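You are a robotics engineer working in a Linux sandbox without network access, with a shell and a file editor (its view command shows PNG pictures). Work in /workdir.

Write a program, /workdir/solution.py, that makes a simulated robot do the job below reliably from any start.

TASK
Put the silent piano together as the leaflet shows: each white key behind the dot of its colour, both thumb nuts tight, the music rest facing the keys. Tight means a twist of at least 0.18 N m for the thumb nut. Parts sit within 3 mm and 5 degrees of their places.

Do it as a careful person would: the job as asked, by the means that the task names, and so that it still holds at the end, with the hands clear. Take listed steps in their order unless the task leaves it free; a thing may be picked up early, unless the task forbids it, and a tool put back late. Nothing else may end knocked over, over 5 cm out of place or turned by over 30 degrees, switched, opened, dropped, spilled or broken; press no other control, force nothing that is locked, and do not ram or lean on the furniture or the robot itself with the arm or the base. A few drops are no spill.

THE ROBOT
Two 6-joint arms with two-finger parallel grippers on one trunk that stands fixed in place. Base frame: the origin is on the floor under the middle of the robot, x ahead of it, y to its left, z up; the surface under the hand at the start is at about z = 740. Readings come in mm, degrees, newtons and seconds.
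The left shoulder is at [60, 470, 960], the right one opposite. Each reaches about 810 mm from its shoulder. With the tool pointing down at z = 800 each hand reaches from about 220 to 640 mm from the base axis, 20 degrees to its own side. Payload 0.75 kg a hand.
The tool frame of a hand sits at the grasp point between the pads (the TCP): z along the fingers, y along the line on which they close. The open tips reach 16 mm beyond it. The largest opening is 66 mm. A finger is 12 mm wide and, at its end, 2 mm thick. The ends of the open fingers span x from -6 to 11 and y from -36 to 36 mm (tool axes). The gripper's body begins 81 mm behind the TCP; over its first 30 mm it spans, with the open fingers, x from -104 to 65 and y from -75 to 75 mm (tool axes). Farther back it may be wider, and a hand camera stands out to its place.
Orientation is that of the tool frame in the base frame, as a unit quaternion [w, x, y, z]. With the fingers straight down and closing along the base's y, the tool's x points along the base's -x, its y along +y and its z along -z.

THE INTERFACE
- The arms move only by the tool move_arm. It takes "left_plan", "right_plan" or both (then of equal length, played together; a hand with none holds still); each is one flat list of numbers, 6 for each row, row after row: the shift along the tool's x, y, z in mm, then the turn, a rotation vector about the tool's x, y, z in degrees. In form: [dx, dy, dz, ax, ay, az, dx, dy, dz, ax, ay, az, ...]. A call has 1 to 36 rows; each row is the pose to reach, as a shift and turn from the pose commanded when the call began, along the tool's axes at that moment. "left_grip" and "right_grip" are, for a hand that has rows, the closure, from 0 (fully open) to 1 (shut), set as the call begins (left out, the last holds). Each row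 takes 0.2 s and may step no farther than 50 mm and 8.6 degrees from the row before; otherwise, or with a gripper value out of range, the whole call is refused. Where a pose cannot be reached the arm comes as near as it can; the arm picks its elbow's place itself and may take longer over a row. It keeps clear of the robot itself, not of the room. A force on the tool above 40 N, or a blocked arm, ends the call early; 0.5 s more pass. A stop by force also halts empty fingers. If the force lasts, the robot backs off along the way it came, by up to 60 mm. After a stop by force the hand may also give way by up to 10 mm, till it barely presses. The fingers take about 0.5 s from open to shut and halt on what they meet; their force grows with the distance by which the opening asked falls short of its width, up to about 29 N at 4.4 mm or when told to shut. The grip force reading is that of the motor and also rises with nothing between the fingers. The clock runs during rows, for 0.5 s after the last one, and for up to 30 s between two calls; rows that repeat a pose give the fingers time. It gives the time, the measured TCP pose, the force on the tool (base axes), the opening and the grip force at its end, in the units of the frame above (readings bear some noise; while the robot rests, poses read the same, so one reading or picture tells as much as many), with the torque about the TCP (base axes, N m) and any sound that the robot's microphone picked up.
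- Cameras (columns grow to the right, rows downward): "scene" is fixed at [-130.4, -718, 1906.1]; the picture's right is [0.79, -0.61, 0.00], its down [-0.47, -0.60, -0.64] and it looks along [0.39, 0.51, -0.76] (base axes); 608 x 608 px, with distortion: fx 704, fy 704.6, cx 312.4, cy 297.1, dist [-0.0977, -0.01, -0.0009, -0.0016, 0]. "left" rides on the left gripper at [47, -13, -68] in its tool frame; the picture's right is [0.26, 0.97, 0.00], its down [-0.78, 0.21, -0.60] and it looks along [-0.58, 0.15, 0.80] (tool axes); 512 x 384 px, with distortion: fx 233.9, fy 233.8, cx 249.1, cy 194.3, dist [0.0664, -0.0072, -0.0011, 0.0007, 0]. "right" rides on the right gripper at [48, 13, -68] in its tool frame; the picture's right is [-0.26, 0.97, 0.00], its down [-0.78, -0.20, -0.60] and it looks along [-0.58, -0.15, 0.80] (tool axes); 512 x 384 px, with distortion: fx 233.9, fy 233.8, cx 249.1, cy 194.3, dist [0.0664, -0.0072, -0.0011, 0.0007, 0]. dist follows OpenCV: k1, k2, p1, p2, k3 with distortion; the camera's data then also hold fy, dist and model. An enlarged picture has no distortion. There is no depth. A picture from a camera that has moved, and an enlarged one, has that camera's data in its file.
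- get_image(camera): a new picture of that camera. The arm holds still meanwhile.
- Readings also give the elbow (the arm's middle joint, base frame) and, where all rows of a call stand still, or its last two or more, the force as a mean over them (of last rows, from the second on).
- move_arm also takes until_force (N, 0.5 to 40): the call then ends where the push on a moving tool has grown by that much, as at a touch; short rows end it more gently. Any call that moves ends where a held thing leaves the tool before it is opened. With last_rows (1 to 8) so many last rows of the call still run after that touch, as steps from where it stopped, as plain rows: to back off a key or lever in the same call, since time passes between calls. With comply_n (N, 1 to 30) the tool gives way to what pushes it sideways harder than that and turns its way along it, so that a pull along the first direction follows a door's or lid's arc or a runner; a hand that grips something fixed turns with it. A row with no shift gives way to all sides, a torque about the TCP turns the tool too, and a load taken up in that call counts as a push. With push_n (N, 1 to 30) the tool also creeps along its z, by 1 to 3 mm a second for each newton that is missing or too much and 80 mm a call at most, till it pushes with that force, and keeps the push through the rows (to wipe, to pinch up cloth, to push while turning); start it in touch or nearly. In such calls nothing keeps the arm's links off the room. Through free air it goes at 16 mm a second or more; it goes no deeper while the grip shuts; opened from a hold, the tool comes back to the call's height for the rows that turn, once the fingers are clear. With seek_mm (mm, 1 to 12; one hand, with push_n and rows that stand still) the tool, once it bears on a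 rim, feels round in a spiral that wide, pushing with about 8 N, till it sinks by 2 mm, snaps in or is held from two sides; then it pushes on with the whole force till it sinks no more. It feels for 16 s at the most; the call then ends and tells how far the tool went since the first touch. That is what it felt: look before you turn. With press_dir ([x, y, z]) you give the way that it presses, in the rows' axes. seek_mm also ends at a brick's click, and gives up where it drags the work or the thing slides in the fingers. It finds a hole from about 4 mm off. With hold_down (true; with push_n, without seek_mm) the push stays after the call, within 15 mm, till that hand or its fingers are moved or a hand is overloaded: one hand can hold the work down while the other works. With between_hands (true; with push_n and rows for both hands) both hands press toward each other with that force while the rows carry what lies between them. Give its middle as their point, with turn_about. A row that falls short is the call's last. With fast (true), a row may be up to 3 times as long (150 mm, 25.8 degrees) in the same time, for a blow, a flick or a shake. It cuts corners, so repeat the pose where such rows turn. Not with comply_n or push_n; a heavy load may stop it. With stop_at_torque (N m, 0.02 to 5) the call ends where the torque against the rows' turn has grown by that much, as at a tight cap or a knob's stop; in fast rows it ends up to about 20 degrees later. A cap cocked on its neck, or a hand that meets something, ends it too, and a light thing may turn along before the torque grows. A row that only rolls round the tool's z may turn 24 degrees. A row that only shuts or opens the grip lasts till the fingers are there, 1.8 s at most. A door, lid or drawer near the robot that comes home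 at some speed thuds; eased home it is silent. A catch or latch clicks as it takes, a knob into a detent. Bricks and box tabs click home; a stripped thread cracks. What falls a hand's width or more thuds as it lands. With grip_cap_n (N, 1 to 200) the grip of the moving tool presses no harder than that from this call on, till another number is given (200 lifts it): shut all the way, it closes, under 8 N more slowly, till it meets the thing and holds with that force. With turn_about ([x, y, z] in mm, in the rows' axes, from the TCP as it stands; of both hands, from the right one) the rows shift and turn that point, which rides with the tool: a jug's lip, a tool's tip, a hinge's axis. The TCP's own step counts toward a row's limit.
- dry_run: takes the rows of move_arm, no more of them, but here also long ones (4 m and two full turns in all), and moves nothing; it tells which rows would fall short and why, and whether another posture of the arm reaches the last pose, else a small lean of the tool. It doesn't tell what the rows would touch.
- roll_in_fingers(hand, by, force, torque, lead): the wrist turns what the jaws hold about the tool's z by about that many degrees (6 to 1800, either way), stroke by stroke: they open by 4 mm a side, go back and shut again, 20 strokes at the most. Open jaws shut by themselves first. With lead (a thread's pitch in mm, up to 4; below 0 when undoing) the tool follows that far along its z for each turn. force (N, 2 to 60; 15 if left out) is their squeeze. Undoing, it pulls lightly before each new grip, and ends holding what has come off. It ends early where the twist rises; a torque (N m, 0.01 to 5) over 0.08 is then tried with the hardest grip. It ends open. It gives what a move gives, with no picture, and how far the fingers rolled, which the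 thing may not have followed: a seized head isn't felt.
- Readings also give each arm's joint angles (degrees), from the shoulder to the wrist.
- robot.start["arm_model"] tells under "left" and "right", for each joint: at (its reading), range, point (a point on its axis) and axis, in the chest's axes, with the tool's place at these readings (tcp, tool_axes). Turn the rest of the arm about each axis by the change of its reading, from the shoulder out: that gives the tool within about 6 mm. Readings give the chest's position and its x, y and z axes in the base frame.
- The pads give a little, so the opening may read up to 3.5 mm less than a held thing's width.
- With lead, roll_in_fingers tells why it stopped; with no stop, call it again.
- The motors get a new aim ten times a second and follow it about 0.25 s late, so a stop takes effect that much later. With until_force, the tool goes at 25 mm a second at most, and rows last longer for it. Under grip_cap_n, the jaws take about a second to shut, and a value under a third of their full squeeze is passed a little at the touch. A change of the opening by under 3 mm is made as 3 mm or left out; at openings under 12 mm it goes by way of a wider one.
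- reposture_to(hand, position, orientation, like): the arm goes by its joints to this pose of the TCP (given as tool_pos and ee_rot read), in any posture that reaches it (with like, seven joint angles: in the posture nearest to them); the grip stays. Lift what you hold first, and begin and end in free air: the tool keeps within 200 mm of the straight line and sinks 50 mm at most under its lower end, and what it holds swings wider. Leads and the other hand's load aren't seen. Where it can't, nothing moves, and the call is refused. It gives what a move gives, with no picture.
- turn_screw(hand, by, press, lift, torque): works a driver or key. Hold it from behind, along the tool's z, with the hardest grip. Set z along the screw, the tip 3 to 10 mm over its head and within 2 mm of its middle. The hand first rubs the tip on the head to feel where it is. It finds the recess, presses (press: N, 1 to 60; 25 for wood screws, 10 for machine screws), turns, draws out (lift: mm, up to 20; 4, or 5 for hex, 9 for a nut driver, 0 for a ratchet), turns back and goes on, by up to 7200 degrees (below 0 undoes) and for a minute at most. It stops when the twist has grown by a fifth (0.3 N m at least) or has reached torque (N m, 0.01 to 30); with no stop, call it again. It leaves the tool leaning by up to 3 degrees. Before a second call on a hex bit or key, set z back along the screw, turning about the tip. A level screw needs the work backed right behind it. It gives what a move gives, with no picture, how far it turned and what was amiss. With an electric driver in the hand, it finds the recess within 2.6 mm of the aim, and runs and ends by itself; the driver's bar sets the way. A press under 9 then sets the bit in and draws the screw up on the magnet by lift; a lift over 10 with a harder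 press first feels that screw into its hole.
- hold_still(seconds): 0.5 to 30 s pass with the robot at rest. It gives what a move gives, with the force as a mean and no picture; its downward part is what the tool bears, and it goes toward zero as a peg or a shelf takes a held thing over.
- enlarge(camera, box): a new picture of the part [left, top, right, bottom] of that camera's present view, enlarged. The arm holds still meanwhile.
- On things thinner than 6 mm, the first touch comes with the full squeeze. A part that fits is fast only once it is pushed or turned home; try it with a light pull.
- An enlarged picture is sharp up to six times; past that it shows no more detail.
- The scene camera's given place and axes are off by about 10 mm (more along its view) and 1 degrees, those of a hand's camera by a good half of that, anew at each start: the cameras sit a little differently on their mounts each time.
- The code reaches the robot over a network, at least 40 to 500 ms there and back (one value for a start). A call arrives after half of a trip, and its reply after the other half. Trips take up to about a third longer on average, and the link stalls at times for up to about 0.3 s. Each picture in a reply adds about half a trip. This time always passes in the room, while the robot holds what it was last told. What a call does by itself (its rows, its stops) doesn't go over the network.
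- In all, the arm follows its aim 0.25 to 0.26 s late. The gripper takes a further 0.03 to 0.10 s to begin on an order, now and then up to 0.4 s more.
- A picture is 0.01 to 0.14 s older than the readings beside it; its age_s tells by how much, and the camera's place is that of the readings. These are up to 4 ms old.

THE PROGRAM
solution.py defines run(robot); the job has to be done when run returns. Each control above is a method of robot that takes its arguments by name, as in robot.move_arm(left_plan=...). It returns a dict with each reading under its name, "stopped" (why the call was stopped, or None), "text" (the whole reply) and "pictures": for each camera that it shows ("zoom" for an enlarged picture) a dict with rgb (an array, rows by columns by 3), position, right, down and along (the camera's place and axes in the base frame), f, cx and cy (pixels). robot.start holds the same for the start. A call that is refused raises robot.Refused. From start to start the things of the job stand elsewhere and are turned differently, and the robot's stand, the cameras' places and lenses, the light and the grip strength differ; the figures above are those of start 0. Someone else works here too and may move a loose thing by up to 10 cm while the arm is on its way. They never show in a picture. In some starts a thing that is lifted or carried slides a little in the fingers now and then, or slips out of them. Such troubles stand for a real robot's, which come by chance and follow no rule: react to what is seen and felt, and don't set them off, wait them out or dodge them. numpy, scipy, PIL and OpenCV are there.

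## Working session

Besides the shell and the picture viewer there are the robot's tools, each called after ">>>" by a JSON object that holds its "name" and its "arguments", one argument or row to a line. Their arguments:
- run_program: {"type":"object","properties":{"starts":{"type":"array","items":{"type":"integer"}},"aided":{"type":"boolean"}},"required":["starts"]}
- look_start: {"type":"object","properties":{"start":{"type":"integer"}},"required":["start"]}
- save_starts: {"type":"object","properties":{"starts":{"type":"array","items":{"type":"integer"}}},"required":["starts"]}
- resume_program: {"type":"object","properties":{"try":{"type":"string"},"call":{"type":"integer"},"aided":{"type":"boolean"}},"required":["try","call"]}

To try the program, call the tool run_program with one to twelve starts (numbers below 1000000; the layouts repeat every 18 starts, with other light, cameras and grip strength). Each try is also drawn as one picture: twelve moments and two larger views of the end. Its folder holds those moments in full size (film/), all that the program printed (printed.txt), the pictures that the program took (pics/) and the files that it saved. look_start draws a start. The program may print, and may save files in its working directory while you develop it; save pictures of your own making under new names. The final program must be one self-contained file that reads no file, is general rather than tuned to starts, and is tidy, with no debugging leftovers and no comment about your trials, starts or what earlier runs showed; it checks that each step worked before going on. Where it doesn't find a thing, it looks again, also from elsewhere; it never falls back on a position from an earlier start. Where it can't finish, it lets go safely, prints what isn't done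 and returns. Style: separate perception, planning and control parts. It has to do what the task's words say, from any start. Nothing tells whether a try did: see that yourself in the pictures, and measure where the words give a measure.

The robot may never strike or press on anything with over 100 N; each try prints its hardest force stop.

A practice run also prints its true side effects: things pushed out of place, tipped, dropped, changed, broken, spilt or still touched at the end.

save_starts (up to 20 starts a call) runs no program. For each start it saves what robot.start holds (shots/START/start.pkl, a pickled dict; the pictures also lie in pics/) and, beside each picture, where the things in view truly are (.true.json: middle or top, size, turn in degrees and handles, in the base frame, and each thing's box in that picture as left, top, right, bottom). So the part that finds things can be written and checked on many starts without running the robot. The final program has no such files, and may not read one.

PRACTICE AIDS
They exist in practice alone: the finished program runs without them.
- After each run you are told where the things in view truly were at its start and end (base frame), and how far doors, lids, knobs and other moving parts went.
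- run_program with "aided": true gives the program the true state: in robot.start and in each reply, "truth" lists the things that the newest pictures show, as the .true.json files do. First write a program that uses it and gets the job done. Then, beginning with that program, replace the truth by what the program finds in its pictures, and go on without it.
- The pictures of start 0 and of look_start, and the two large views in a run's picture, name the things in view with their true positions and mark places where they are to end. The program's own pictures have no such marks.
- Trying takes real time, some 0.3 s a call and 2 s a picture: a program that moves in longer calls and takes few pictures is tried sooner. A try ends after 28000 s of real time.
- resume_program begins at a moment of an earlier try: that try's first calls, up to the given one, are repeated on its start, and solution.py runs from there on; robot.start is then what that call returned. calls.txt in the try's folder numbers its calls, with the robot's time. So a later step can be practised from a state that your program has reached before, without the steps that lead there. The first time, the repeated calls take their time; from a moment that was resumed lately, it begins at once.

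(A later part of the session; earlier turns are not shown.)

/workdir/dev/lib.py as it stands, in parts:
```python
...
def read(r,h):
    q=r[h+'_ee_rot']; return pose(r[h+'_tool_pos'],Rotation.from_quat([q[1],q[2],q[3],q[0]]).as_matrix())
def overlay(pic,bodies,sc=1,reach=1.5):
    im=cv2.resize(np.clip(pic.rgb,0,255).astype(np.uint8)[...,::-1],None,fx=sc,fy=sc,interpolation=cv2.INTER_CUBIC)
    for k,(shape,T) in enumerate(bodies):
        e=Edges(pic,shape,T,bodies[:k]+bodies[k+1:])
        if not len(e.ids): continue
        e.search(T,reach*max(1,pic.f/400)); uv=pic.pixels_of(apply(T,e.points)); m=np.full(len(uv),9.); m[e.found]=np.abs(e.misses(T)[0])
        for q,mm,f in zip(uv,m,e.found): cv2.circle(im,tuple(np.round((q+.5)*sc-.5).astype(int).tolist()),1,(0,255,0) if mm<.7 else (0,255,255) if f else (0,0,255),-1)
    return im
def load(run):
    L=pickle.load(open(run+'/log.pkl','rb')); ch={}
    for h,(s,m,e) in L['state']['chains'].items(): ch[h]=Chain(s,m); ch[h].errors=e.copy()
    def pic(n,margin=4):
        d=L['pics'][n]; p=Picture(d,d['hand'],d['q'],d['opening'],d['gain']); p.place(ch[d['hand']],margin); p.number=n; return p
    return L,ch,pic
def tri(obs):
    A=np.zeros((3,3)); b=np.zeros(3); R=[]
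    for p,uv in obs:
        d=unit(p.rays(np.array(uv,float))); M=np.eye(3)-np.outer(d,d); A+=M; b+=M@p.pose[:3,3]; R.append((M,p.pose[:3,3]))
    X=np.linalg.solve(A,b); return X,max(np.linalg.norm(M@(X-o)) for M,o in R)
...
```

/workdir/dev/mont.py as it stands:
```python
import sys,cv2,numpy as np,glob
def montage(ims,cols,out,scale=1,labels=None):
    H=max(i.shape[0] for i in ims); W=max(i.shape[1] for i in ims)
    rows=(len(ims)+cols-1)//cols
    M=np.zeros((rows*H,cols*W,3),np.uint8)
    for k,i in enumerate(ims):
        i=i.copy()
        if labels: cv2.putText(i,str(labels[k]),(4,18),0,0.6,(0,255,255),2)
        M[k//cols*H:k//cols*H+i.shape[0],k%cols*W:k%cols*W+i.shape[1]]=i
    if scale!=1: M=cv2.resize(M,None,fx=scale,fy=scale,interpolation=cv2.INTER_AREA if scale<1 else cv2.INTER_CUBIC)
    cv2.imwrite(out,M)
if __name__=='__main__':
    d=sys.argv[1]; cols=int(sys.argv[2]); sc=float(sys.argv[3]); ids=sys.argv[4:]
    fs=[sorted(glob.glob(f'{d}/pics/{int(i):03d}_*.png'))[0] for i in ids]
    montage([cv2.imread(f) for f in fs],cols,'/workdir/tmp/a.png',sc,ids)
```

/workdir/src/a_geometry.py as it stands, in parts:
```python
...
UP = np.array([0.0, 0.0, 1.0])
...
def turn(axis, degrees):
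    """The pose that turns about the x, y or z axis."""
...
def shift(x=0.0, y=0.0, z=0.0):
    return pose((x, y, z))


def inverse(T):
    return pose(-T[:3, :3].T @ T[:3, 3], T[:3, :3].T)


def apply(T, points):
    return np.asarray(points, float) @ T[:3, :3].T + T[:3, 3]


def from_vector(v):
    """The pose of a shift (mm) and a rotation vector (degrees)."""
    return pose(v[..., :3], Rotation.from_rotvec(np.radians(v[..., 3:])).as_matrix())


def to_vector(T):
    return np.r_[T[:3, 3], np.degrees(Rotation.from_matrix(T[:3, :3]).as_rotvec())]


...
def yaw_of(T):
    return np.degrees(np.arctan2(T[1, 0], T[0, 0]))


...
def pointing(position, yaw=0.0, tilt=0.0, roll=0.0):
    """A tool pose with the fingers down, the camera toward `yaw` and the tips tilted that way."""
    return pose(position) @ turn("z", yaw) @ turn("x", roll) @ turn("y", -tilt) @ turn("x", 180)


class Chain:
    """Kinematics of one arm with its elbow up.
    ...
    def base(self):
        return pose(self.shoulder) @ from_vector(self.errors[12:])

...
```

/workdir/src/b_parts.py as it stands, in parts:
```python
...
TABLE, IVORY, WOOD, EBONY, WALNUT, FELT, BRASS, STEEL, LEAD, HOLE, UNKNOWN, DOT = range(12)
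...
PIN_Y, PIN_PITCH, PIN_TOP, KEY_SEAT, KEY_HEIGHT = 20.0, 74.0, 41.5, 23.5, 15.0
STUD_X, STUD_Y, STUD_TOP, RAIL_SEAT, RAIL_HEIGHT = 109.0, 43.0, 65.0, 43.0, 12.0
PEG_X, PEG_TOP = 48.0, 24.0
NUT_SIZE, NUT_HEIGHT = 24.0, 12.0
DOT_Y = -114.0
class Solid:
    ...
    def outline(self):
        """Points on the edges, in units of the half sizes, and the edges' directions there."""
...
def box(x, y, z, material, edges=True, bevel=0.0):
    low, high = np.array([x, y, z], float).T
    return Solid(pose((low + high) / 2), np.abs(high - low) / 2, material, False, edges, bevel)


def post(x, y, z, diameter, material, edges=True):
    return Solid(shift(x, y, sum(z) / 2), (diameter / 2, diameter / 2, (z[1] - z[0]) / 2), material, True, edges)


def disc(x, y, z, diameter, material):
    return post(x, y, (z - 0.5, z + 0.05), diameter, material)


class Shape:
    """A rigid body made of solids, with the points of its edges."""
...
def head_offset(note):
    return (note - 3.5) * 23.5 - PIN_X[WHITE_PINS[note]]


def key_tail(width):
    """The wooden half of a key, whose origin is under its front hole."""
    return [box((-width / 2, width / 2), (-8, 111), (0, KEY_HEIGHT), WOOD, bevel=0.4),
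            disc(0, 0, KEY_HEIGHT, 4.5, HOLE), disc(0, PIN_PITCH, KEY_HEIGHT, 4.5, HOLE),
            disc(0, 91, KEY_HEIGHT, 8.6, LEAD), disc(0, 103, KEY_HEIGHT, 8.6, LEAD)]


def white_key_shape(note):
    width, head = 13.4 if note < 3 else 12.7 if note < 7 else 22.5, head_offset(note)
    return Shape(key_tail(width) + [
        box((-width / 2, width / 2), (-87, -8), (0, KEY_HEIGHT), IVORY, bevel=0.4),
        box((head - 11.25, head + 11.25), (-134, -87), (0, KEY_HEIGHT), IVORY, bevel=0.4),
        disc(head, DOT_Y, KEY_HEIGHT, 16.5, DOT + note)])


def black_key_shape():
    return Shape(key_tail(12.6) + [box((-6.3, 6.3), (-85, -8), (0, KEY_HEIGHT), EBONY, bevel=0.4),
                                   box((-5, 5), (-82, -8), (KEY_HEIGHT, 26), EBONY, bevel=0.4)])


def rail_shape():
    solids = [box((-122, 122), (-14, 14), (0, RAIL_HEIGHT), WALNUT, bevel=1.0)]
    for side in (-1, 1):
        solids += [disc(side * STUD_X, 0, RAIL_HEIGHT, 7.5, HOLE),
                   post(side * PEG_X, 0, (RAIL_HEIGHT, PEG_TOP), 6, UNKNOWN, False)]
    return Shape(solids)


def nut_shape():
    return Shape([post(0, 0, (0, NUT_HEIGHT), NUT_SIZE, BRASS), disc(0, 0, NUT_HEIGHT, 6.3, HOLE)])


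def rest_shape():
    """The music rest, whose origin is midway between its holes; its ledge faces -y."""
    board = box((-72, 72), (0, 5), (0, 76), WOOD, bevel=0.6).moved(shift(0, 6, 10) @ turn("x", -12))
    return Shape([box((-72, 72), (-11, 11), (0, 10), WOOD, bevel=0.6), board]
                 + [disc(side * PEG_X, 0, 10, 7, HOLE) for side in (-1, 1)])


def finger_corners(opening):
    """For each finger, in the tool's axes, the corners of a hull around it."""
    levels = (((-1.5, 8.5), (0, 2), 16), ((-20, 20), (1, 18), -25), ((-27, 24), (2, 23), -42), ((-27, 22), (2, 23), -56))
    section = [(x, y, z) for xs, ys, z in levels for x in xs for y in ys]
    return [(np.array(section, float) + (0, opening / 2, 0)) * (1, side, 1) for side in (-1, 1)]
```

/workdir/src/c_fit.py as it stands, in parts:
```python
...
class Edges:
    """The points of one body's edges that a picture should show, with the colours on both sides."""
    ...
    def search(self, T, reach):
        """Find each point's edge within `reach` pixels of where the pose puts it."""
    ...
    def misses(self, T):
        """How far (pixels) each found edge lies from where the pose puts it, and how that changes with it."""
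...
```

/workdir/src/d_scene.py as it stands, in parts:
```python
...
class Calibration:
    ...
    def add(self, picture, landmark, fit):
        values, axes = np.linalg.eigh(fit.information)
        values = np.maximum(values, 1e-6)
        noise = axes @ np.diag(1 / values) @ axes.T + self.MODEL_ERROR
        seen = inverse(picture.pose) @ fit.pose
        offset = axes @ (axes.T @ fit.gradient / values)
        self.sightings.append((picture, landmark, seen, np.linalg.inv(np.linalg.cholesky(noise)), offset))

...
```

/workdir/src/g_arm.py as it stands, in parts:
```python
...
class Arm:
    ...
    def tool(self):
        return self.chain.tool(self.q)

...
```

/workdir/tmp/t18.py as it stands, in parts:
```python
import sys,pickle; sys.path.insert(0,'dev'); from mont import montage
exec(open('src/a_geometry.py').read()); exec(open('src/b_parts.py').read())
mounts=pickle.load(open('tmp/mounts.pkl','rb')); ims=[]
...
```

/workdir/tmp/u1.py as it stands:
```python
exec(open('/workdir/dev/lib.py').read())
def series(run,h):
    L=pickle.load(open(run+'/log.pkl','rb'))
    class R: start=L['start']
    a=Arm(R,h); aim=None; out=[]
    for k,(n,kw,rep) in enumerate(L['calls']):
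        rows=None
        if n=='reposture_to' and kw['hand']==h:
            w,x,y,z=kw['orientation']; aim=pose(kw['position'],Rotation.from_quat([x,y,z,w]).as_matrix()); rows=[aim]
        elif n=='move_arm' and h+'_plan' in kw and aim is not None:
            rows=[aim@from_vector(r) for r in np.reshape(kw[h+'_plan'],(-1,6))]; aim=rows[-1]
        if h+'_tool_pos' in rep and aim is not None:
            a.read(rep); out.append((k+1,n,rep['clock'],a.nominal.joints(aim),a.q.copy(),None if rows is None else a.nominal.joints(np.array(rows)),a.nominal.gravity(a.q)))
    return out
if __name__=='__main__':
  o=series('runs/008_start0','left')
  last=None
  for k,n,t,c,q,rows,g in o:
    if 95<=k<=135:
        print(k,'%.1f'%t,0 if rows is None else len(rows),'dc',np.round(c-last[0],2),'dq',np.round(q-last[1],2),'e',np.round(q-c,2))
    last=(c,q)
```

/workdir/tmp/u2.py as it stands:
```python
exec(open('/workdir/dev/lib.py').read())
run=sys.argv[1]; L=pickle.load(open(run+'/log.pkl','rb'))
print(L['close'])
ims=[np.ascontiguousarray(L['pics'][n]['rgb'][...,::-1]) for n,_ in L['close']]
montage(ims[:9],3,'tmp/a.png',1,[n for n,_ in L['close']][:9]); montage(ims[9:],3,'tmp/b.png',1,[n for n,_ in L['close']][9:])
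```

>>> {"name": "run_program", "arguments": {
  "starts": [0,3]
}}

```text
start 0: the program ran to its end; ended at 95 s after 85 calls; force stops 0; side effects: none; picture: runs/009_start0/film.png
truly, at the start (base frame, mm): key bed middle [433.0, 51.0, 772.0], turned -84.0 degrees; red dot key middle [433.0, 425.0, 747.0], turned -89.0 degrees; black key middle [450.0, -223.0, 753.0], turned -89.0 degrees; orange dot key middle [418.0, 217.0, 747.0], turned -90.0 degrees; black key middle [537.0, -269.0, 753.0], turned -90.0 degrees; yellow dot key middle [418.0, 327.0, 747.0], turned -90.0 degrees; green dot key middle [460.0, -166.0, 747.0], turned -90.0 degrees; black key middle [459.0, -314.0, 753.0], turned -93.0 degrees; teal dot key middle [488.0, 553.0, 747.0], turned -123.0 degrees; black key middle [442.0, -347.0, 753.0], turned -90.0 degrees; blue dot key middle [438.0, -119.0, 747.0], turned -93.0 degrees; black key middle [472.0, -431.0, 753.0], turned -108.0 degrees; purple dot key middle [459.0, 374.0, 747.0], turned -89.0 degrees; pink dot key middle [469.0, 272.0, 747.0], turned -86.0 degrees; key rail middle [228.0, 420.0, 752.0], turned 82.0 degrees; music rest middle [284.0, -289.0, 782.0], turned -117.0 degrees
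truly, at the end (base frame, mm): key bed middle [433.0, 51.0, 772.0], turned -84.0 degrees; red dot key middle [433.0, 425.0, 747.0], turned -89.0 degrees; black key middle [450.0, -223.0, 753.0], turned -89.0 degrees; orange dot key middle [418.0, 217.0, 747.0], turned -90.0 degrees; black key middle [537.0, -269.0, 753.0], turned -90.0 degrees; yellow dot key middle [418.0, 327.0, 747.0], turned -90.0 degrees; green dot key middle [460.0, -166.0, 747.0], turned -90.0 degrees; teal dot key middle [488.0, 553.0, 747.0], turned -123.0 degrees; blue dot key middle [438.0, -119.0, 747.0], turned -93.0 degrees; black key middle [472.0, -431.0, 753.0], turned -108.0 degrees; purple dot key middle [459.0, 374.0, 747.0], turned -89.0 degrees; pink dot key middle [469.0, 272.0, 747.0], turned -86.0 degrees; key rail middle [228.0, 420.0, 752.0], turned 82.0 degrees; music rest middle [284.0, -289.0, 782.0], turned -117.0 degrees; thumb nut middle [225.0, -23.0, 747.0], turned -87.0 degrees; thumb nut middle [230.0, -127.0, 747.0], turned -82.0 degrees
0
real 224 cpu 1 pics 0

start 3: the program ran to its end; ended at 37 s after 18 calls; force stops 0; side effects: none; picture: runs/009_start3/film.png
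truly, at the start (base frame, mm): key bed middle [365.0, -41.0, 772.0], turned -86.0 degrees; red dot key middle [433.0, 327.0, 747.0], turned -88.0 degrees; black key middle [379.0, -326.0, 753.0], turned -89.0 degrees; orange dot key middle [408.0, 136.0, 747.0], turned -90.0 degrees; black key middle [445.0, -373.0, 753.0], turned -89.0 degrees; yellow dot key middle [430.0, 236.0, 747.0], turned -91.0 degrees; green dot key middle [435.0, -276.0, 747.0], turned -88.0 degrees; black key middle [422.0, -405.0, 753.0], turned -88.0 degrees; teal dot key middle [541.0, 385.0, 747.0], turned -97.0 degrees; black key middle [455.0, -446.0, 753.0], turned -91.0 degrees; blue dot key middle [427.0, -222.0, 747.0], turned -91.0 degrees; black key middle [567.0, -491.0, 753.0], turned -94.0 degrees; purple dot key middle [417.0, 281.0, 747.0], turned -90.0 degrees; pink dot key middle [426.0, 179.0, 747.0], turned -90.0 degrees; key rail middle [241.0, 233.0, 752.0], turned -94.0 degrees; music rest middle [258.0, -447.0, 782.0], turned -75.0 degrees
truly, at the end (base frame, mm): key bed middle [365.0, -41.0, 772.0], turned -86.0 degrees; red dot key middle [433.0, 327.0, 747.0], turned -88.0 degrees; black key middle [379.0, -326.0, 753.0], turned -89.0 degrees; orange dot key middle [408.0, 136.0, 747.0], turned -90.0 degrees; black key middle [445.0, -373.0, 753.0], turned -89.0 degrees; yellow dot key middle [430.0, 236.0, 747.0], turned -91.0 degrees; green dot key middle [435.0, -276.0, 747.0], turned -88.0 degrees; black key middle [422.0, -405.0, 753.0], turned -88.0 degrees; teal dot key middle [541.0, 385.0, 747.0], turned -97.0 degrees; black key middle [455.0, -446.0, 753.0], turned -91.0 degrees; blue dot key middle [427.0, -222.0, 747.0], turned -91.0 degrees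; black key middle [567.0, -491.0, 753.0], turned -94.0 degrees; purple dot key middle [417.0, 281.0, 747.0], turned -90.0 degrees; pink dot key middle [426.0, 179.0, 747.0], turned -90.0 degrees; key rail middle [241.0, 233.0, 752.0], turned -94.0 degrees; music rest middle [258.0, -447.0, 782.0], turned -75.0 degrees
3
real 91 cpu 4 pics 6
```

```bash
cd /workdir && cat > tmp/u5.py <<'E'
__name__='x'
exec(open('/workdir/tmp/u1.py').read())
o=series('runs/009_start0','left'); c=Chain((60,470,960)); last=None; print(o[5][4])
for k,n,t,cq,q,rows,g in o[3:]:
    Tc,T=c.tool(cq),c.tool(q)
    if last is None: P0=T[:3,3]; C0=Tc[:3,3]
    print(k,n[:4],'cmd',np.round(Tc[:3,3]-C0,1),'pos',np.round(T[:3,3]-P0,2),'e',np.round(q-cq,2))
    last=1
E
python3 tmp/u5.py; python3 tmp/u2.py runs/009_start3 2>/dev/null
```

```text
[-55.4   31.22  85.38  28.08  53.49 106.49]
6 move cmd [0. 0. 0.] pos [0. 0. 0.] e [-0.06  0.41  0.55  0.03  0.25 -0.49]
7 move cmd [0. 0. 0.] pos [ 0.06 -0.06  0.01] e [-0.06  0.42  0.54  0.03  0.24 -0.49]
8 move cmd [0. 0. 0.] pos [ 0.05 -0.14  0.02] e [-0.06  0.42  0.53  0.03  0.23 -0.49]
9 move cmd [0. 0. 0.] pos [ 0.1  -0.31  0.  ] e [-0.06  0.41  0.56  0.02  0.15 -0.49]
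10 move cmd [0. 0. 0.] pos [ 0.18 -0.4   0.03] e [-0.07  0.42  0.55  0.06  0.13 -0.47]
11 move cmd [0. 0. 0.] pos [ 0.17 -0.48  0.04] e [-0.07  0.42  0.54  0.06  0.12 -0.47]
12 move cmd [0. 0. 0.] pos [ 0.23 -0.64  0.06] e [-0.08  0.45  0.49  0.05  0.15 -0.47]
13 move cmd [0. 0. 0.] pos [ 0.26 -0.76 -0.04] e [-0.08  0.48  0.46  0.05  0.15 -0.47]
14 hold cmd [0. 0. 0.] pos [ 0.24 -0.83 -0.12] e [-0.09  0.49  0.45  0.05  0.14 -0.47]
15 hold cmd [0. 0. 0.] pos [ 0.22 -0.89 -0.19] e [-0.09  0.5   0.45  0.05  0.13 -0.47]
16 hold cmd [0. 0. 0.] pos [ 0.22 -0.89 -0.19] e [-0.09  0.5   0.45  0.05  0.13 -0.47]
17 hold cmd [0. 0. 0.] pos [ 0.21 -0.96 -0.27] e [-0.1   0.52  0.44  0.05  0.13 -0.48]
18 move cmd [0.  0.3 0. ] pos [ 0.2  -0.96 -0.36] e [-0.12  0.57  0.37  0.04  0.16 -0.48]
19 move cmd [ 0.   0.6 -0. ] pos [ 0.21 -0.94 -0.43] e [-0.13  0.62  0.29  0.02  0.19 -0.4 ]
20 move cmd [0.  0.9 0. ] pos [ 0.4  -1.46 -0.46] e [-0.15  0.67  0.23  0.01  0.05 -0.38]
21 move cmd [ 0.   1.2 -0. ] pos [ 0.43 -1.36 -0.63] e [-0.18  0.73  0.17  0.07  0.08 -0.4 ]
22 move cmd [ 0.   1.5 -0. ] pos [ 0.   -0.71 -1.32] e [-0.2   0.75  0.25  0.08  0.1  -0.41]
23 move cmd [0.  1.8 0. ] pos [ 0.02 -0.66 -1.57] e [-0.2   0.8   0.21  0.05  0.07 -0.41]
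24 move cmd [-0.   2.1  0. ] pos [-0.73 -0.04 -2.92] e [-0.24  0.84  0.4   0.07 -0.04 -0.39]
25 move cmd [-0.   2.4  0. ] pos [-0.75  0.19 -3.17] e [-0.25  0.87  0.41  0.08 -0.08 -0.39]
26 move cmd [-0.   2.7  0. ] pos [-0.81  0.34 -3.27] e [-0.27  0.91  0.36  0.07 -0.03 -0.39]
27 move cmd [0. 3. 0.] pos [-0.81  0.42 -3.36] e [-0.28  0.96  0.29  0.06  0.01 -0.39]
28 move cmd [-0.   3.3  0. ] pos [-0.52  1.66 -4.19] e [-0.18  0.98  0.42  0.05 -0.06 -0.38]
29 move cmd [-0.   3.6  0. ] pos [-0.51  1.82 -4.37] e [-0.19  1.03  0.36  0.05 -0.02 -0.38]
30 move cmd [0.  3.9 0. ] pos [-0.48  1.95 -4.48] e [-0.23  1.09  0.3   0.12  0.03 -0.4 ]
31 move cmd [0.  4.2 0. ] pos [-0.54  2.11 -4.5 ] e [-0.24  1.1   0.27  0.12  0.05 -0.4 ]
32 move cmd [0.  3.9 0. ] pos [-0.61  2.18 -4.59] e [-0.22  1.06  0.36  0.12  0.02 -0.4 ]
33 move cmd [-0.   3.6  0. ] pos [-0.74  2.39 -4.71] e [-0.2   1.01  0.47  0.13 -0.   -0.4 ]
34 move cmd [-0.   3.3  0. ] pos [-0.8   2.62 -4.82] e [-0.17  0.95  0.59  0.14 -0.05 -0.42]
35 move cmd [-0.  3.  0.] pos [-0.84  2.61 -4.88] e [-0.15  0.9   0.71  0.16 -0.14 -0.4 ]
36 move cmd [-0.   2.7  0. ] pos [-0.88  2.66 -4.84] e [-0.14  0.86  0.76  0.17 -0.12 -0.4 ]
37 move cmd [-0.   2.4  0. ] pos [-0.8   2.67 -4.75] e [-0.11  0.81  0.83  0.18 -0.15 -0.39]
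38 move cmd [-0.   2.1  0. ] pos [-0.78  2.56 -4.64] e [-0.09  0.76  0.89  0.16 -0.21 -0.42]
39 move cmd [0.  1.8 0. ] pos [-0.62  2.48 -4.53] e [-0.06  0.73  0.92  0.16 -0.22 -0.41]
40 move cmd [-0.   1.5  0. ] pos [-0.48  2.27 -4.3 ] e [-0.05  0.73  0.89  0.18 -0.16 -0.3 ]
41 move cmd [0.  1.2 0. ] pos [ 0.18  1.74 -3.27] e [-0.02  0.69  0.76  0.21 -0.11 -0.28]
42 move cmd [0.  0.9 0. ] pos [ 0.24  1.59 -3.17] e [-0.    0.65  0.82  0.22 -0.16 -0.28]
43 move cmd [-0.   0.6  0. ] pos [ 0.34  1.54 -2.98] e [ 0.03  0.59  0.87  0.21 -0.2  -0.3 ]
44 move cmd [-0.   0.3 -0. ] pos [ 0.48  1.32 -2.86] e [ 0.05  0.57  0.9   0.22 -0.23 -0.28]
45 move cmd [-0. -0.  0.] pos [ 0.47  1.3  -2.78] e [ 0.06  0.52  0.96  0.22 -0.25 -0.3 ]
46 move cmd [-0.  0. -2.] pos [ 0.48  1.15 -2.51] e [ 0.06  0.33  0.83  0.12 -0.   -0.1 ]
47 move cmd [ 0. -0. -4.] pos [ 0.63  0.47 -2.54] e [ 0.04  0.2   0.64  0.02  0.16 -0.14]
48 move cmd [ 0. -0. -6.] pos [ 0.59 -0.12 -4.51] e [-0.01  0.28  0.5   0.01  0.23 -0.16]
49 move cmd [-0. -0. -8.] pos [ 1.1  -1.07 -4.56] e [-0.04  0.14  0.39  0.09  0.17 -0.19]
50 move cmd [ -0.   0. -10.] pos [ 1.66 -1.46 -6.27] e [ 0.    0.14  0.35  0.1   0.03 -0.13]
51 move cmd [  0.  -0. -12.] pos [ 1.66 -1.66 -8.45] e [-0.01  0.22  0.25  0.09  0.1  -0.15]
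52 move cmd [  0.   0. -14.] pos [  1.79  -1.72 -10.79] e [-0.01  0.3   0.17  0.07  0.16 -0.05]
53 move cmd [  0.   0. -16.] pos [  1.94  -1.94 -12.63] e [-0.01  0.32  0.11  0.06  0.16 -0.09]
54 move cmd [  0.  -0. -18.] pos [  1.57  -1.22 -14.78] e [ 0.01  0.23  0.3   0.07  0.13 -0.19]
55 move cmd [  0.   0. -20.] pos [  1.51  -1.42 -17.32] e [-0.01  0.27  0.35  0.14 -0.01 -0.13]
56 move cmd [  0.   0. -22.] pos [  1.76  -1.69 -19.1 ] e [-0.01  0.3   0.25  0.13  0.03 -0.14]
57 move cmd [  0.   0. -24.] pos [  1.92  -1.96 -21.29] e [-0.01  0.35  0.2   0.13 -0.02 -0.15]
58 move cmd [  0.3   0.  -24. ] pos [  1.83  -1.86 -21.64] e [-0.04  0.35  0.27  0.14 -0.04 -0.2 ]
59 move cmd [  0.6   0.  -24. ] pos [  1.61  -1.89 -21.93] e [-0.08  0.35  0.33  0.14 -0.03 -0.24]
60 move cmd [  0.9   0.  -24. ] pos [  1.64  -1.83 -22.3 ] e [-0.11  0.37  0.37  0.16 -0.04 -0.29]
61 move cmd [  1.2   0.  -24. ] pos [  1.49  -1.67 -22.49] e [-0.14  0.33  0.48  0.18 -0.07 -0.34]
62 move cmd [  1.5   0.  -24. ] pos [  1.63  -1.56 -22.62] e [-0.14  0.3   0.57  0.2  -0.15 -0.38]
63 move cmd [  1.8   0.  -24. ] pos [  1.6   -1.54 -22.95] e [-0.17  0.3   0.62  0.21 -0.17 -0.33]
64 move cmd [  2.1   0.  -24. ] pos [  1.62  -1.56 -22.98] e [-0.21  0.31  0.61  0.21 -0.09 -0.37]
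65 move cmd [  2.4   0.  -24. ] pos [  1.74  -1.6  -23.08] e [-0.23  0.31  0.63  0.24 -0.09 -0.41]
66 move cmd [  2.7   0.  -24. ] pos [  1.76  -1.53 -23.01] e [-0.26  0.27  0.69  0.25 -0.09 -0.45]
67 move cmd [  3.   0. -24.] pos [  1.82  -1.51 -23.08] e [-0.28  0.25  0.74  0.27 -0.11 -0.5 ]
68 move cmd [  3.3  -0.  -24. ] pos [  2.23  -0.79 -24.24] e [-0.22  0.35  0.8   0.26 -0.13 -0.35]
69 move cmd [  3.6   0.  -24. ] pos [  2.36  -0.94 -24.22] e [-0.25  0.35  0.79  0.27 -0.12 -0.39]
70 move cmd [  3.9   0.  -24. ] pos [  3.1   -0.36 -24.38] e [-0.18  0.35  0.83  0.3  -0.14 -0.33]
71 move cmd [  4.2  -0.  -24. ] pos [  3.2   -0.46 -24.47] e [-0.21  0.35  0.85  0.32 -0.14 -0.38]
72 move cmd [  3.9   0.  -24. ] pos [  3.3   -0.5  -24.36] e [-0.17  0.37  0.79  0.3  -0.15 -0.33]
73 move cmd [  3.6   0.  -24. ] pos [  3.37  -0.48 -24.44] e [-0.13  0.41  0.73  0.29 -0.15 -0.29]
74 move cmd [  3.3  -0.  -24. ] pos [  3.44  -0.57 -24.43] e [-0.1   0.46  0.63  0.26 -0.12 -0.24]
75 move cmd [  3.   0. -24.] pos [  3.43  -0.64 -24.43] e [-0.08  0.5   0.57  0.25 -0.11 -0.2 ]
76 move cmd [  2.7   0.  -24. ] pos [  3.42  -0.6  -24.45] e [-0.05  0.53  0.52  0.24 -0.09 -0.15]
77 move cmd [  2.4   0.  -24. ] pos [  3.42  -0.63 -24.51] e [-0.02  0.56  0.47  0.22 -0.1  -0.11]
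78 move cmd [  2.1  -0.  -24. ] pos [  3.41  -0.59 -24.53] e [ 0.01  0.6   0.41  0.22 -0.07 -0.06]
79 move cmd [  1.8   0.  -24. ] pos [  3.33  -0.6  -24.62] e [ 0.03  0.63  0.36  0.2  -0.07 -0.02]
80 move cmd [  1.5   0.  -24. ] pos [  3.33  -0.5  -24.71] e [ 0.07  0.67  0.32  0.18 -0.05 -0.08]
81 move cmd [  1.2   0.  -24. ] pos [  3.25  -0.51 -24.8 ] e [ 0.09  0.7   0.27  0.17 -0.05 -0.03]
82 move cmd [  0.9  -0.  -24. ] pos [  2.46  -1.23 -24.97] e [ 0.01  0.75  0.21  0.13 -0.04 -0.12]
83 move cmd [  0.6  -0.  -24. ] pos [  2.28  -1.13 -25.19] e [ 0.03  0.78  0.2   0.13 -0.04 -0.08]
84 move cmd [  0.3   0.  -24. ] pos [  2.16  -0.96 -25.49] e [ 0.06  0.83  0.17  0.11 -0.03 -0.11]
85 move cmd [  0.   0. -24.] pos [  2.    -0.86 -25.61] e [ 0.08  0.86  0.14  0.1   0.01 -0.07]
[(0, 15), (1, 15), (2, 15), (3, 15), (4, 15), (5, 15)]
```

View /workdir/tmp/a.png

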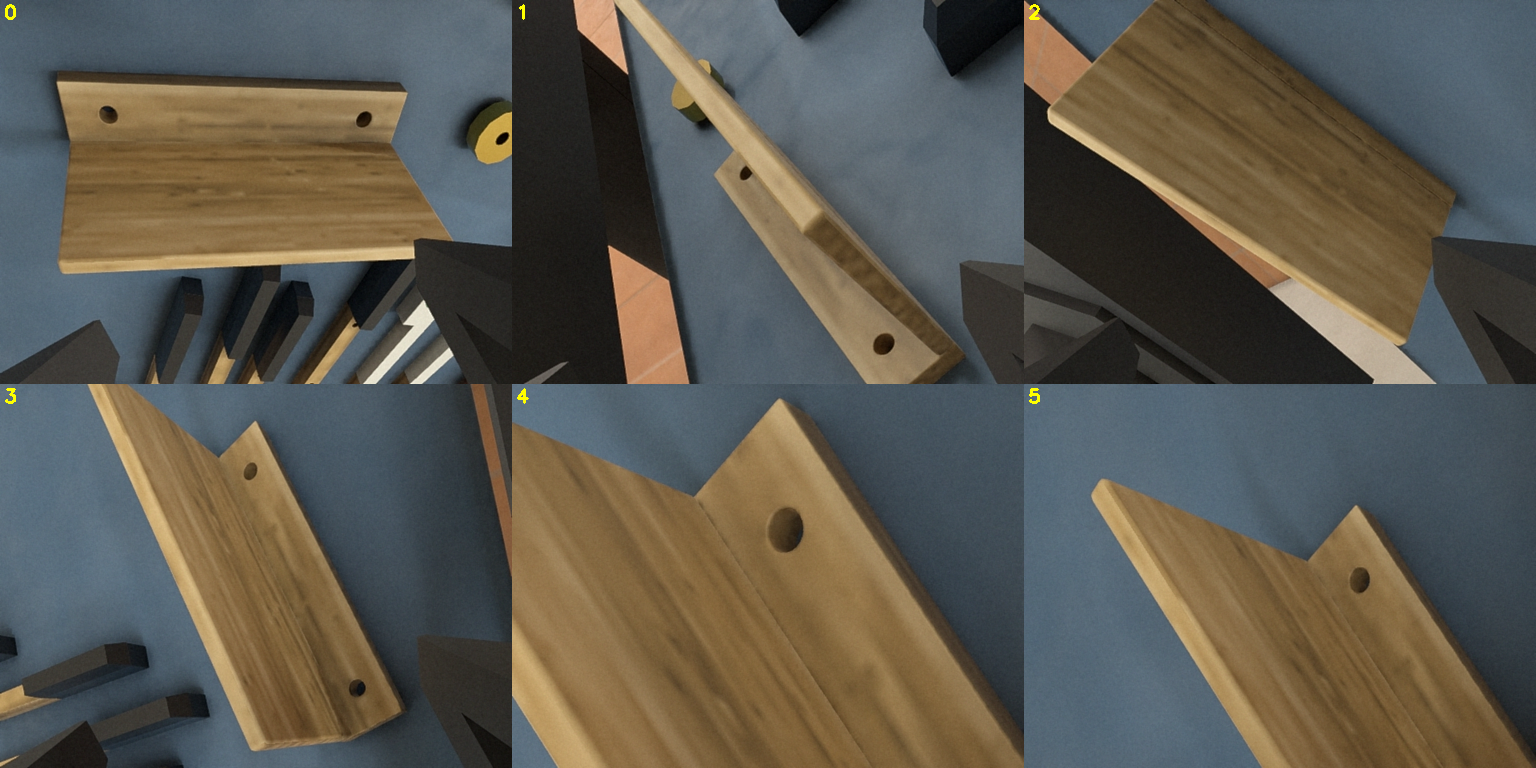

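```bash
cd /workdir && cat > tmp/u6.py <<'E'
exec(open('/workdir/dev/lib.py').read())
L,ch,pic=load('runs/009_start3')
def P(obs): 
    X,e=tri([(pic(n),(u%512,v%384)) for n,u,v in obs]); return X,e
A,e1=P([(0,108,115),(1,883,344),(3,357,688),(4,785,530),(5,1359,580)][:2]); print(A,e1)
for o in ([(0,108,115),(1,883,344),(3,250,471)],[(0,108,115),(1,883,344),(3,357,688)],[(0,364,119),(1,745,173),(3,250,471)],[(0,364,119),(1,745,173),(3,357,688)],[(0,108,115),(4,785,530),(5,1359,580)],[(0,364,119),(4,785,530),(5,1359,580)]): print(P(o))
A=P([(0,108,115),(1,883,344),(4,785,530),(5,1359,580)])[0]; B=P([(0,364,119),(1,745,173),(3,357,688)])[0]
print(A,B,np.linalg.norm(A-B))
T=shift(*(A+B)[:2]/2,740)@turn('z',np.degrees(np.arctan2(*(A-B)[1::-1])))
def show(n,o): X,e=P(o); print(n,apply(inverse(T),X),'%.2f'%e)
show('ledge front corner',[(0,57,80),(3,256,422),(4,780,400),(5,1357,506)])
show('inner corner',[(0,70,142),(3,219,457),(4,695,497),(5,1308,560)])
show('top front corner',[(0,60,262),(1,806,230),(5,1102,479)])
show('top rear corner',[(0,61,273),(1,825,212),(5,1092,495)])
show('ledge front corner2',[(0,407,92),(1,715,174),(3,405,710)])
pickle.dump(T,open('tmp/Trest.pkl','wb'))
E
python3 tmp/u6.py
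```

```text
[ 265.16 -503.21  749.38] 0.43843899122087765
(array([ 264.92, -503.41,  749.65]), np.float64(0.645910624533259))
(array([ 265.72, -458.2 ,  689.23]), np.float64(52.86279430335703))
(array([ 236.65, -446.13,  803.56]), np.float64(25.59755485498242))
(array([ 237.4 , -396.35,  750.2 ]), np.float64(0.872306164550502))
(array([ 264.  , -502.96,  751.56]), np.float64(0.3728509481618834))
(array([ 211.12, -453.39,  853.5 ]), np.float64(8.835006861123832))
[ 264.86 -503.55  749.78] [ 237.4  -396.35  750.2 ] 110.65979253650049
ledge front corner [ 71.29 -12.3   10.11] 0.36
inner corner [71.17  9.56 11.52] 1.15
top front corner [71.85 11.1  84.13] 0.68
top rear corner [72.37 15.86 83.98] 0.75
ledge front corner2 [-72.6  -11.57   8.9 ] 1.59
```

```bash
cd /workdir && cat > dev/dims.py <<'E'
def fit_dims(make,P,groups,reaches=(4,2,1.5,1.2),free=None):
    """groups: [(pose,[pics],others)] ; every picture may move a little on its own"""
    P=dict(P); names=free or list(P); poses=[[T.copy() for _ in pics] for T,pics,_ in groups]; base=[T.copy() for T,_,_ in groups]
    for reach in reaches:
        sh=make(**P); ats=[s.outline()[0] for s in sh.solids]
        pts=lambda Q:np.concatenate([apply(s.frame,a*s.half) for s,a in zip(make(**Q).solids,ats)])
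        D=[(pts({**P,n:P[n]+.01})-sh.points)/.01 for n in names]
        npic=sum(len(g[1]) for g in groups); N=len(names)+6*len(groups)+6*npic; H=np.zeros((N,N)); g=np.zeros(N); col=len(names)+6*len(groups); rms=[]
        for gi,(_,pics,others) in enumerate(groups):
            gc=len(names)+6*gi
            H[gc:gc+6,gc:gc+6]+=np.diag(np.array([10,10,.5,.2,.2,5.])**-2); b=base[gi]; g[gc+2]+=(b[2,3]-740)/.25; tl=to_vector(inverse(shift(*b[:3,3])@turn('z',yaw_of(b)))@b); g[gc+3:gc+5]+=tl[3:5]/.04
            for k,p in enumerate(pics):
                T=poses[gi][k]; e=Edges(p,sh,T,others)
                S=np.diag(np.array([.3,.3,.3,.1,.1,.1])**-2); H[col:col+6,col:col+6]+=S; g[col:col+6]+=S@to_vector(inverse(b)@T)
                if len(e.ids)>8:
                    e.search(T,reach*max(1,p.f/400)); m,J=e.misses(T); w=.3/(1+(m/(reach/2*max(1,p.f/400)))**2)**1.5; ids=e.ids[e.found]
                    A=np.zeros((len(m),N)); A[:,:len(names)]=np.stack([(J[:,:3]*d[ids]).sum(1) for d in D],1); A[:,gc:gc+6]=J; A[:,col:col+6]=J
                    H+=A.T@(A*w[:,None]); g+=A.T@(w*m); rms.append('%d/%d:%.2f'%(len(m),len(e.ids),np.median(np.abs(m))))
                col+=6
        H[:len(names),:len(names)]+=np.eye(len(names))/4; C=np.linalg.inv(H); st=-C@g; col=len(names)+6*len(groups)
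        for i,n in enumerate(names): P[n]+=st[i]
        for gi,(_,pics,_) in enumerate(groups):
            gs=st[len(names)+6*gi:][:6]; base[gi]=base[gi]@from_vector(gs)
            for k in range(len(pics)): poses[gi][k]=poses[gi][k]@from_vector(gs+st[col:col+6]); col+=6
    print({n:'%.2f±%.2f'%(P[n],np.sqrt(C[i,i])) for i,n in enumerate(names)}); print('  ',*rms); return P,poses
E
cat > tmp/u7.py <<'E'
exec(open('/workdir/dev/lib.py').read()); exec(open('/workdir/dev/dims.py').read())
runs={s:load(f'runs/008_start{s}') for s in (0,3,6,7)}
def groups(k):
    return [(L['state']['parts'][k][1],[pic(n) for n,i in L['close'] if i==k],[]) for s,(L,ch,pic) in runs.items() if any(i==k for _,i in L['close']) and not (s==6 and k==14)]
ims=[]
def go(make,P,G):
    P,poses=fit_dims(make,P,G); g=min(1,len(G)-1); ims.extend(overlay(p,[(make(**P),T)]) for p,T in list(zip(G[g][1],poses[g]))[:3])
go(lambda d,h,hole:Shape([post(0,0,(0,h),d,BRASS),disc(0,0,h,hole,HOLE)]),dict(d=24,h=15,hole=6.3),groups(16))
go(lambda w,l,h,hx,hole:Shape([box((-l,l),(-w,w),(0,h),WALNUT,bevel=1.0)]+[disc(s*hx,0,h,hole,HOLE) for s in (-1,1)]),dict(w=14,l=122,h=13,hx=109,hole=7.5),groups(14))
go(lambda w,wt,h,f,ft,hb,b,hole:Shape([box((-w,w),(b,111),(0,15),WOOD,bevel=.4),disc(0,0,15,hole,HOLE),box((-w,w),(f,b),(0,hb),EBONY,bevel=.4),box((-wt,wt),(ft,b),(hb,h),EBONY,bevel=.4)]),dict(w=6.2,wt=4.6,h=26,f=-85,ft=-79,hb=15,b=-8,hole=4.5),groups(9))
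go(lambda w,h,hole,lead,f,n,dot,hl,hr,e:Shape([box((-w,w),(-8,e),(0,h),WOOD,bevel=.4),disc(0,0,h,hole,HOLE),disc(0,74,h,hole,HOLE),disc(0,91,h,lead,LEAD),disc(0,103,h,lead,LEAD),box((-w,w),(n,-8),(0,h),IVORY,bevel=.4),box((hl,hr),(f,n),(0,h),IVORY,bevel=.4),disc(4.5,-114,h,dot,DOT)]),dict(w=6.7,h=15,hole=4.5,lead=8.6,f=-134,n=-87,dot=16.5,hl=-6.7,hr=15.8,e=111),groups(1))
L,ch,pic=load('runs/009_start3')
go(lambda l,f,b,h,t,H,hx,hole:Shape([box((-l,l),(f,b),(0,h),WOOD,bevel=.8),box((-l,l),(t,b),(h,H),WOOD,bevel=.8)]+[disc(s*hx,0,h,hole,HOLE) for s in (-1,1)]),dict(l=72,f=-12,b=16,h=10,t=11,H=85,hx=55,hole=7),[(pickle.load(open('tmp/Trest.pkl','rb')),[pic(n) for n in range(6)],[])])
montage(ims,3,'tmp/a.png',.8)
E
python3 tmp/u7.py
```

```text
{'d': '25.32±0.06', 'h': '14.39±0.37', 'hole': '6.48±0.05'}
   44/44:0.53 24/33:0.65 44/47:0.41 47/49:0.45 47/48:0.45 38/47:0.47 35/48:0.37 38/49:0.58 38/47:0.59
{'w': '14.10±0.06', 'l': '122.11±1.38', 'h': '13.95±0.28', 'hx': '108.98±1.37', 'hole': '7.79±0.11'}
   41/64:0.11 42/42:0.13 77/81:0.12 55/57:0.11 70/77:0.11 96/100:0.10 44/56:0.10 53/77:0.16 49/87:0.07
{'w': '6.25±0.04', 'wt': '5.10±0.03', 'h': '26.04±0.13', 'f': '-85.00±0.29', 'ft': '-79.84±0.26', 'hb': '15.20±1.24', 'b': '-7.96±0.15', 'hole': '4.66±0.12'}
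   29/46:0.10 55/119:0.14 94/161:0.23 48/82:0.60 66/151:0.33 52/151:0.35 61/156:0.12 54/161:0.30 49/157:0.24 66/148:0.11 24/131:0.21 86/173:0.14
{'w': '6.80±0.02', 'h': '15.76±0.13', 'hole': '4.65±0.09', 'lead': '9.26±0.08', 'f': '-133.92±0.08', 'n': '-87.11±0.13', 'dot': '16.95±0.06', 'hl': '-6.78±0.06', 'hr': '15.65±0.06', 'e': '110.86±0.14'}
   86/116:0.24 124/136:0.19 95/115:0.25 150/184:0.17 185/193:0.30 140/140:0.10 85/115:0.20 108/119:0.19 94/127:0.18 153/153:0.10 203/216:0.30 133/133:0.15 84/114:0.23 126/132:0.26 105/114:0.25 156/173:0.23 130/153:0.16 204/215:0.23 38/113:0.23 41/85:0.52 49/117:0.38 18/95:0.53 30/180:0.50 27/175:0.31
{'l': '72.23±0.16', 'f': '-12.01±0.17', 'b': '15.55±0.38', 'h': '10.45±0.37', 't': '10.49±0.17', 'H': '86.06±0.59', 'hx': '55.05±0.17', 'hole': '7.11±0.19'}
   152/209:0.30 109/122:0.24 61/117:0.33 117/196:0.23 45/74:0.38 79/114:0.21
```

View /workdir/tmp/a.png

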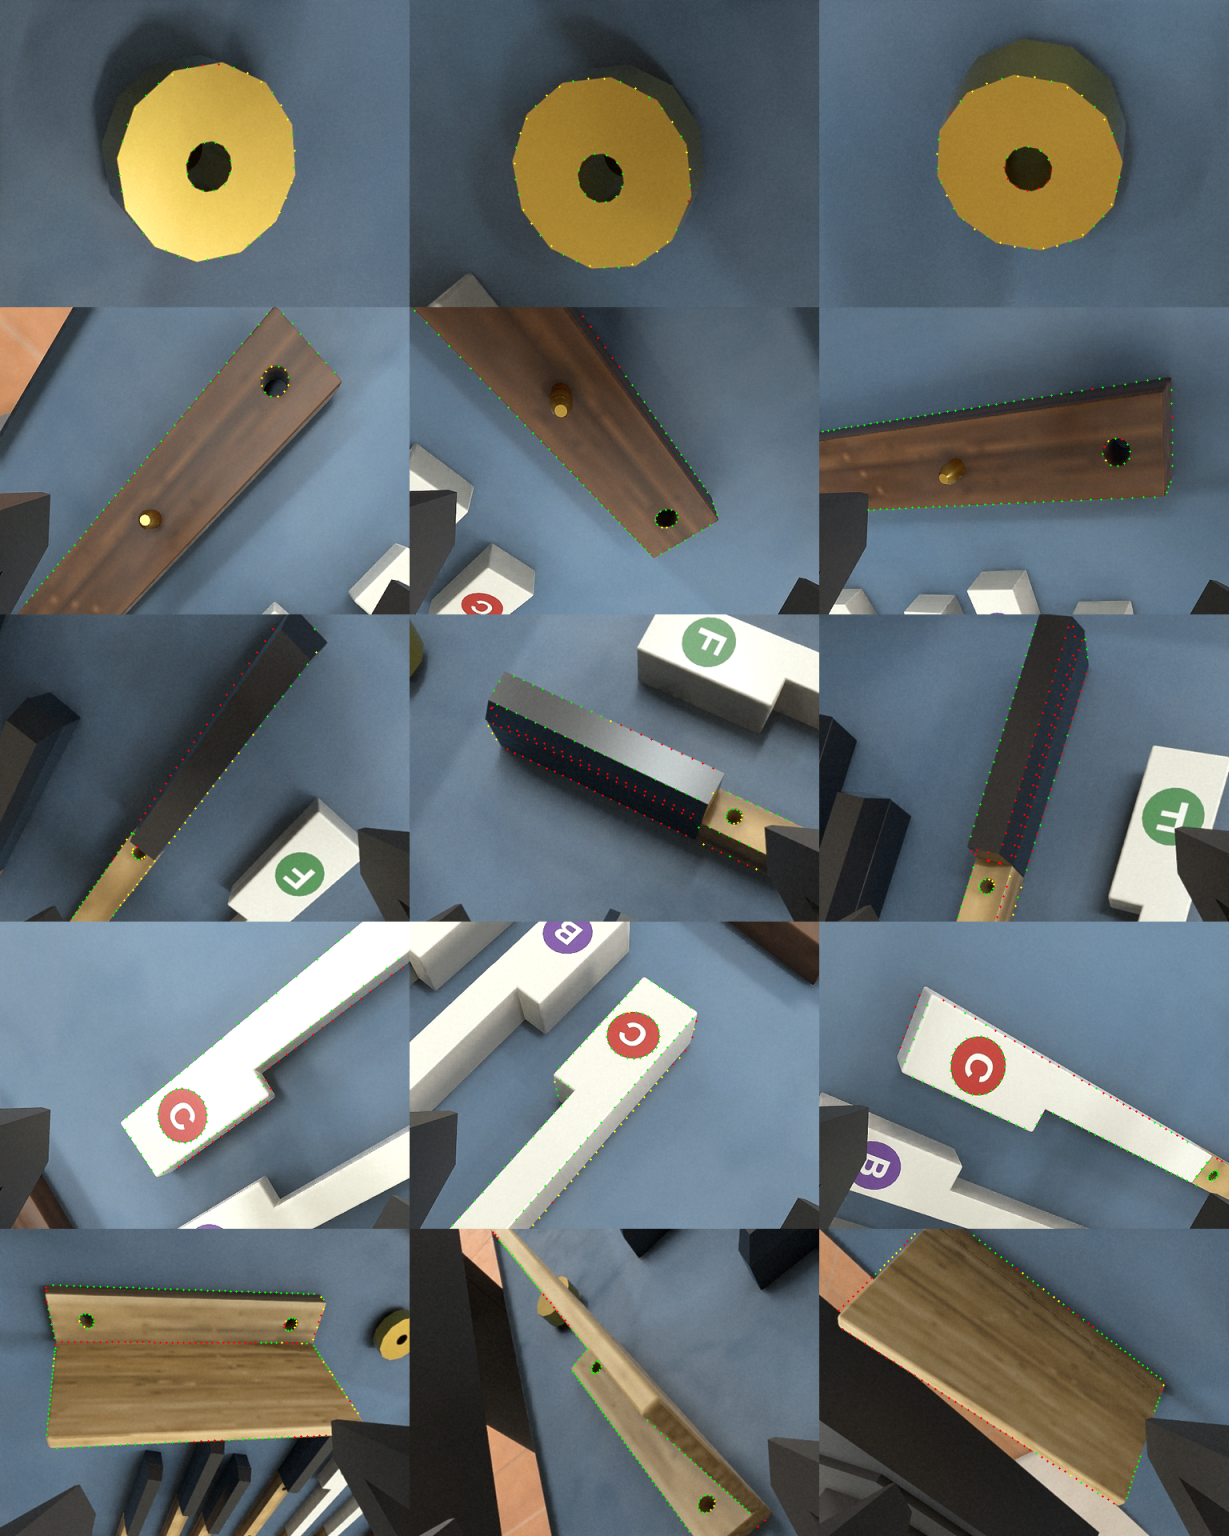

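```bash
cd /workdir && cp -r src tmp/src_v1 && python3 - <<'E'
import re
s=open('src/b_parts.py').read()
s=s.replace("109.0, 43.0, 65.0, 43.0, 12.0","109.0, 43.0, 65.0, 43.0, 14.0").replace("PEG_X, PEG_TOP = 48.0, 24.0","PEG_X, PEG_TOP = 55.0, 24.0").replace("NUT_SIZE, NUT_HEIGHT = 24.0, 12.0","NUT_SIZE, NUT_HEIGHT = 25.3, 14.0")
s=s.replace("KEY_HEIGHT, 4.5, HOLE","KEY_HEIGHT, 4.6, HOLE").replace("KEY_HEIGHT, 8.6, LEAD","KEY_HEIGHT, 9.1, LEAD").replace("KEY_HEIGHT, 16.5, DOT","KEY_HEIGHT, 16.9, DOT")
s=s.replace("RAIL_HEIGHT, 7.5, HOLE","RAIL_HEIGHT, 7.7, HOLE").replace("NUT_HEIGHT, 6.3, HOLE","NUT_HEIGHT, 6.4, HOLE")
a=s.index("def black_key_shape"); b=s.index("def rail_shape")
s=s[:a]+'''def black_key_shape():
    return Shape(key_tail(12.4) + [box((-6.2, 6.2), (-85, -8), (0, KEY_HEIGHT), EBONY),
                                   box((-5.1, 5.1), (-80, -8), (KEY_HEIGHT, 26), EBONY)])


'''+s[b:]
a=s.index("def rest_shape"); b=s.index("def finger_corners")
s=s[:a]+'''def rest_shape():
    """The music rest, whose origin is midway between its holes; its ledge faces -y."""
    return Shape([box((-72, 72), (-12, 16), (0, 10), WOOD, bevel=0.8), box((-72, 72), (11, 16), (10, 85), WOOD, bevel=0.8)]
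                 + [disc(side * PEG_X, 0, 10, 7, HOLE) for side in (-1, 1)])


'''+s[b:]
s=s.replace('''def key_tail(width):''','''def stem_width(note):
    return 13.4 if note < 3 else 12.7 if note < 7 else 22.5


def key_tail(width):''').replace("width, head = 13.4 if note < 3 else 12.7 if note < 7 else 22.5, head_offset(note)","width, head = stem_width(note), head_offset(note)")
s+='''

PAD = shift(3.6, 0, 15.5)


class Grasp:
    """A way to hold a part: `hold` is the tool's pose in the part's axes."""

    def __init__(self, tips, yaw, tilt, width, cost):
        corner = 4.7 * abs(np.sin(np.radians(tilt)))
        self.hold = pointing(np.add(tips, corner * UP), yaw, tilt) @ inverse(PAD)
        self.tilt, self.width, self.cost = tilt, width, cost
        self.opening, self.release = max(width + 13, 24.0), max(width + 7, 16.0)


def key_grasps(width, height, stations):
    return [Grasp((0, y, height), yaw, tilt, width, abs(y + 25) / 70 + abs(tilt - 20) / 50 + 0.4 * (yaw < 0))
            for y in stations for yaw in (90, -90) for tilt in (-25, -12, 0, 12, 22, 30, 38)]


def white_key_grasps(note):
    head = [Grasp((head_offset(note), -100, 8.5), yaw, tilt, 22.5, 2.5) for yaw in (90, -90) for tilt in (-25, 0, 22, 35)]
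    return key_grasps(stem_width(note), 8.5, (-68, -52, -36, -20, 22, 38, 54, 92)) + head


def black_key_grasps():
    return key_grasps(12.4, 9.5, (-72, -56, -40, -24, 22, 38, 54, 92))


def rail_grasps():
    return [Grasp((side * x, 0, 3.5), yaw, tilt, 28.0, abs(x - 75) / 60 + abs(tilt - 15) / 50)
            for side in (-1, 1) for x in (68, 82, 96) for yaw in (0, 180) for tilt in (-25, -12, 0, 12, 22, 30, 38)]


def rest_grasps():
    return [Grasp((x, 13.5, 66), yaw, tilt, 5.0, abs(x) / 100 + abs(tilt - 15) / 50)
            for x in (-55, -28, 0, 28, 55) for yaw in (0, 180) for tilt in (-30, -15, 0, 15, 30, 42, 52)]


def nut_grasps():
    return [Grasp((0, 0, 3.0), 0, tilt, NUT_SIZE, tilt / 5) for tilt in (0, 8, 14, 20, 26, 32)]
'''
open('src/b_parts.py','w').write(s)
E
```

```text
(no output)
```

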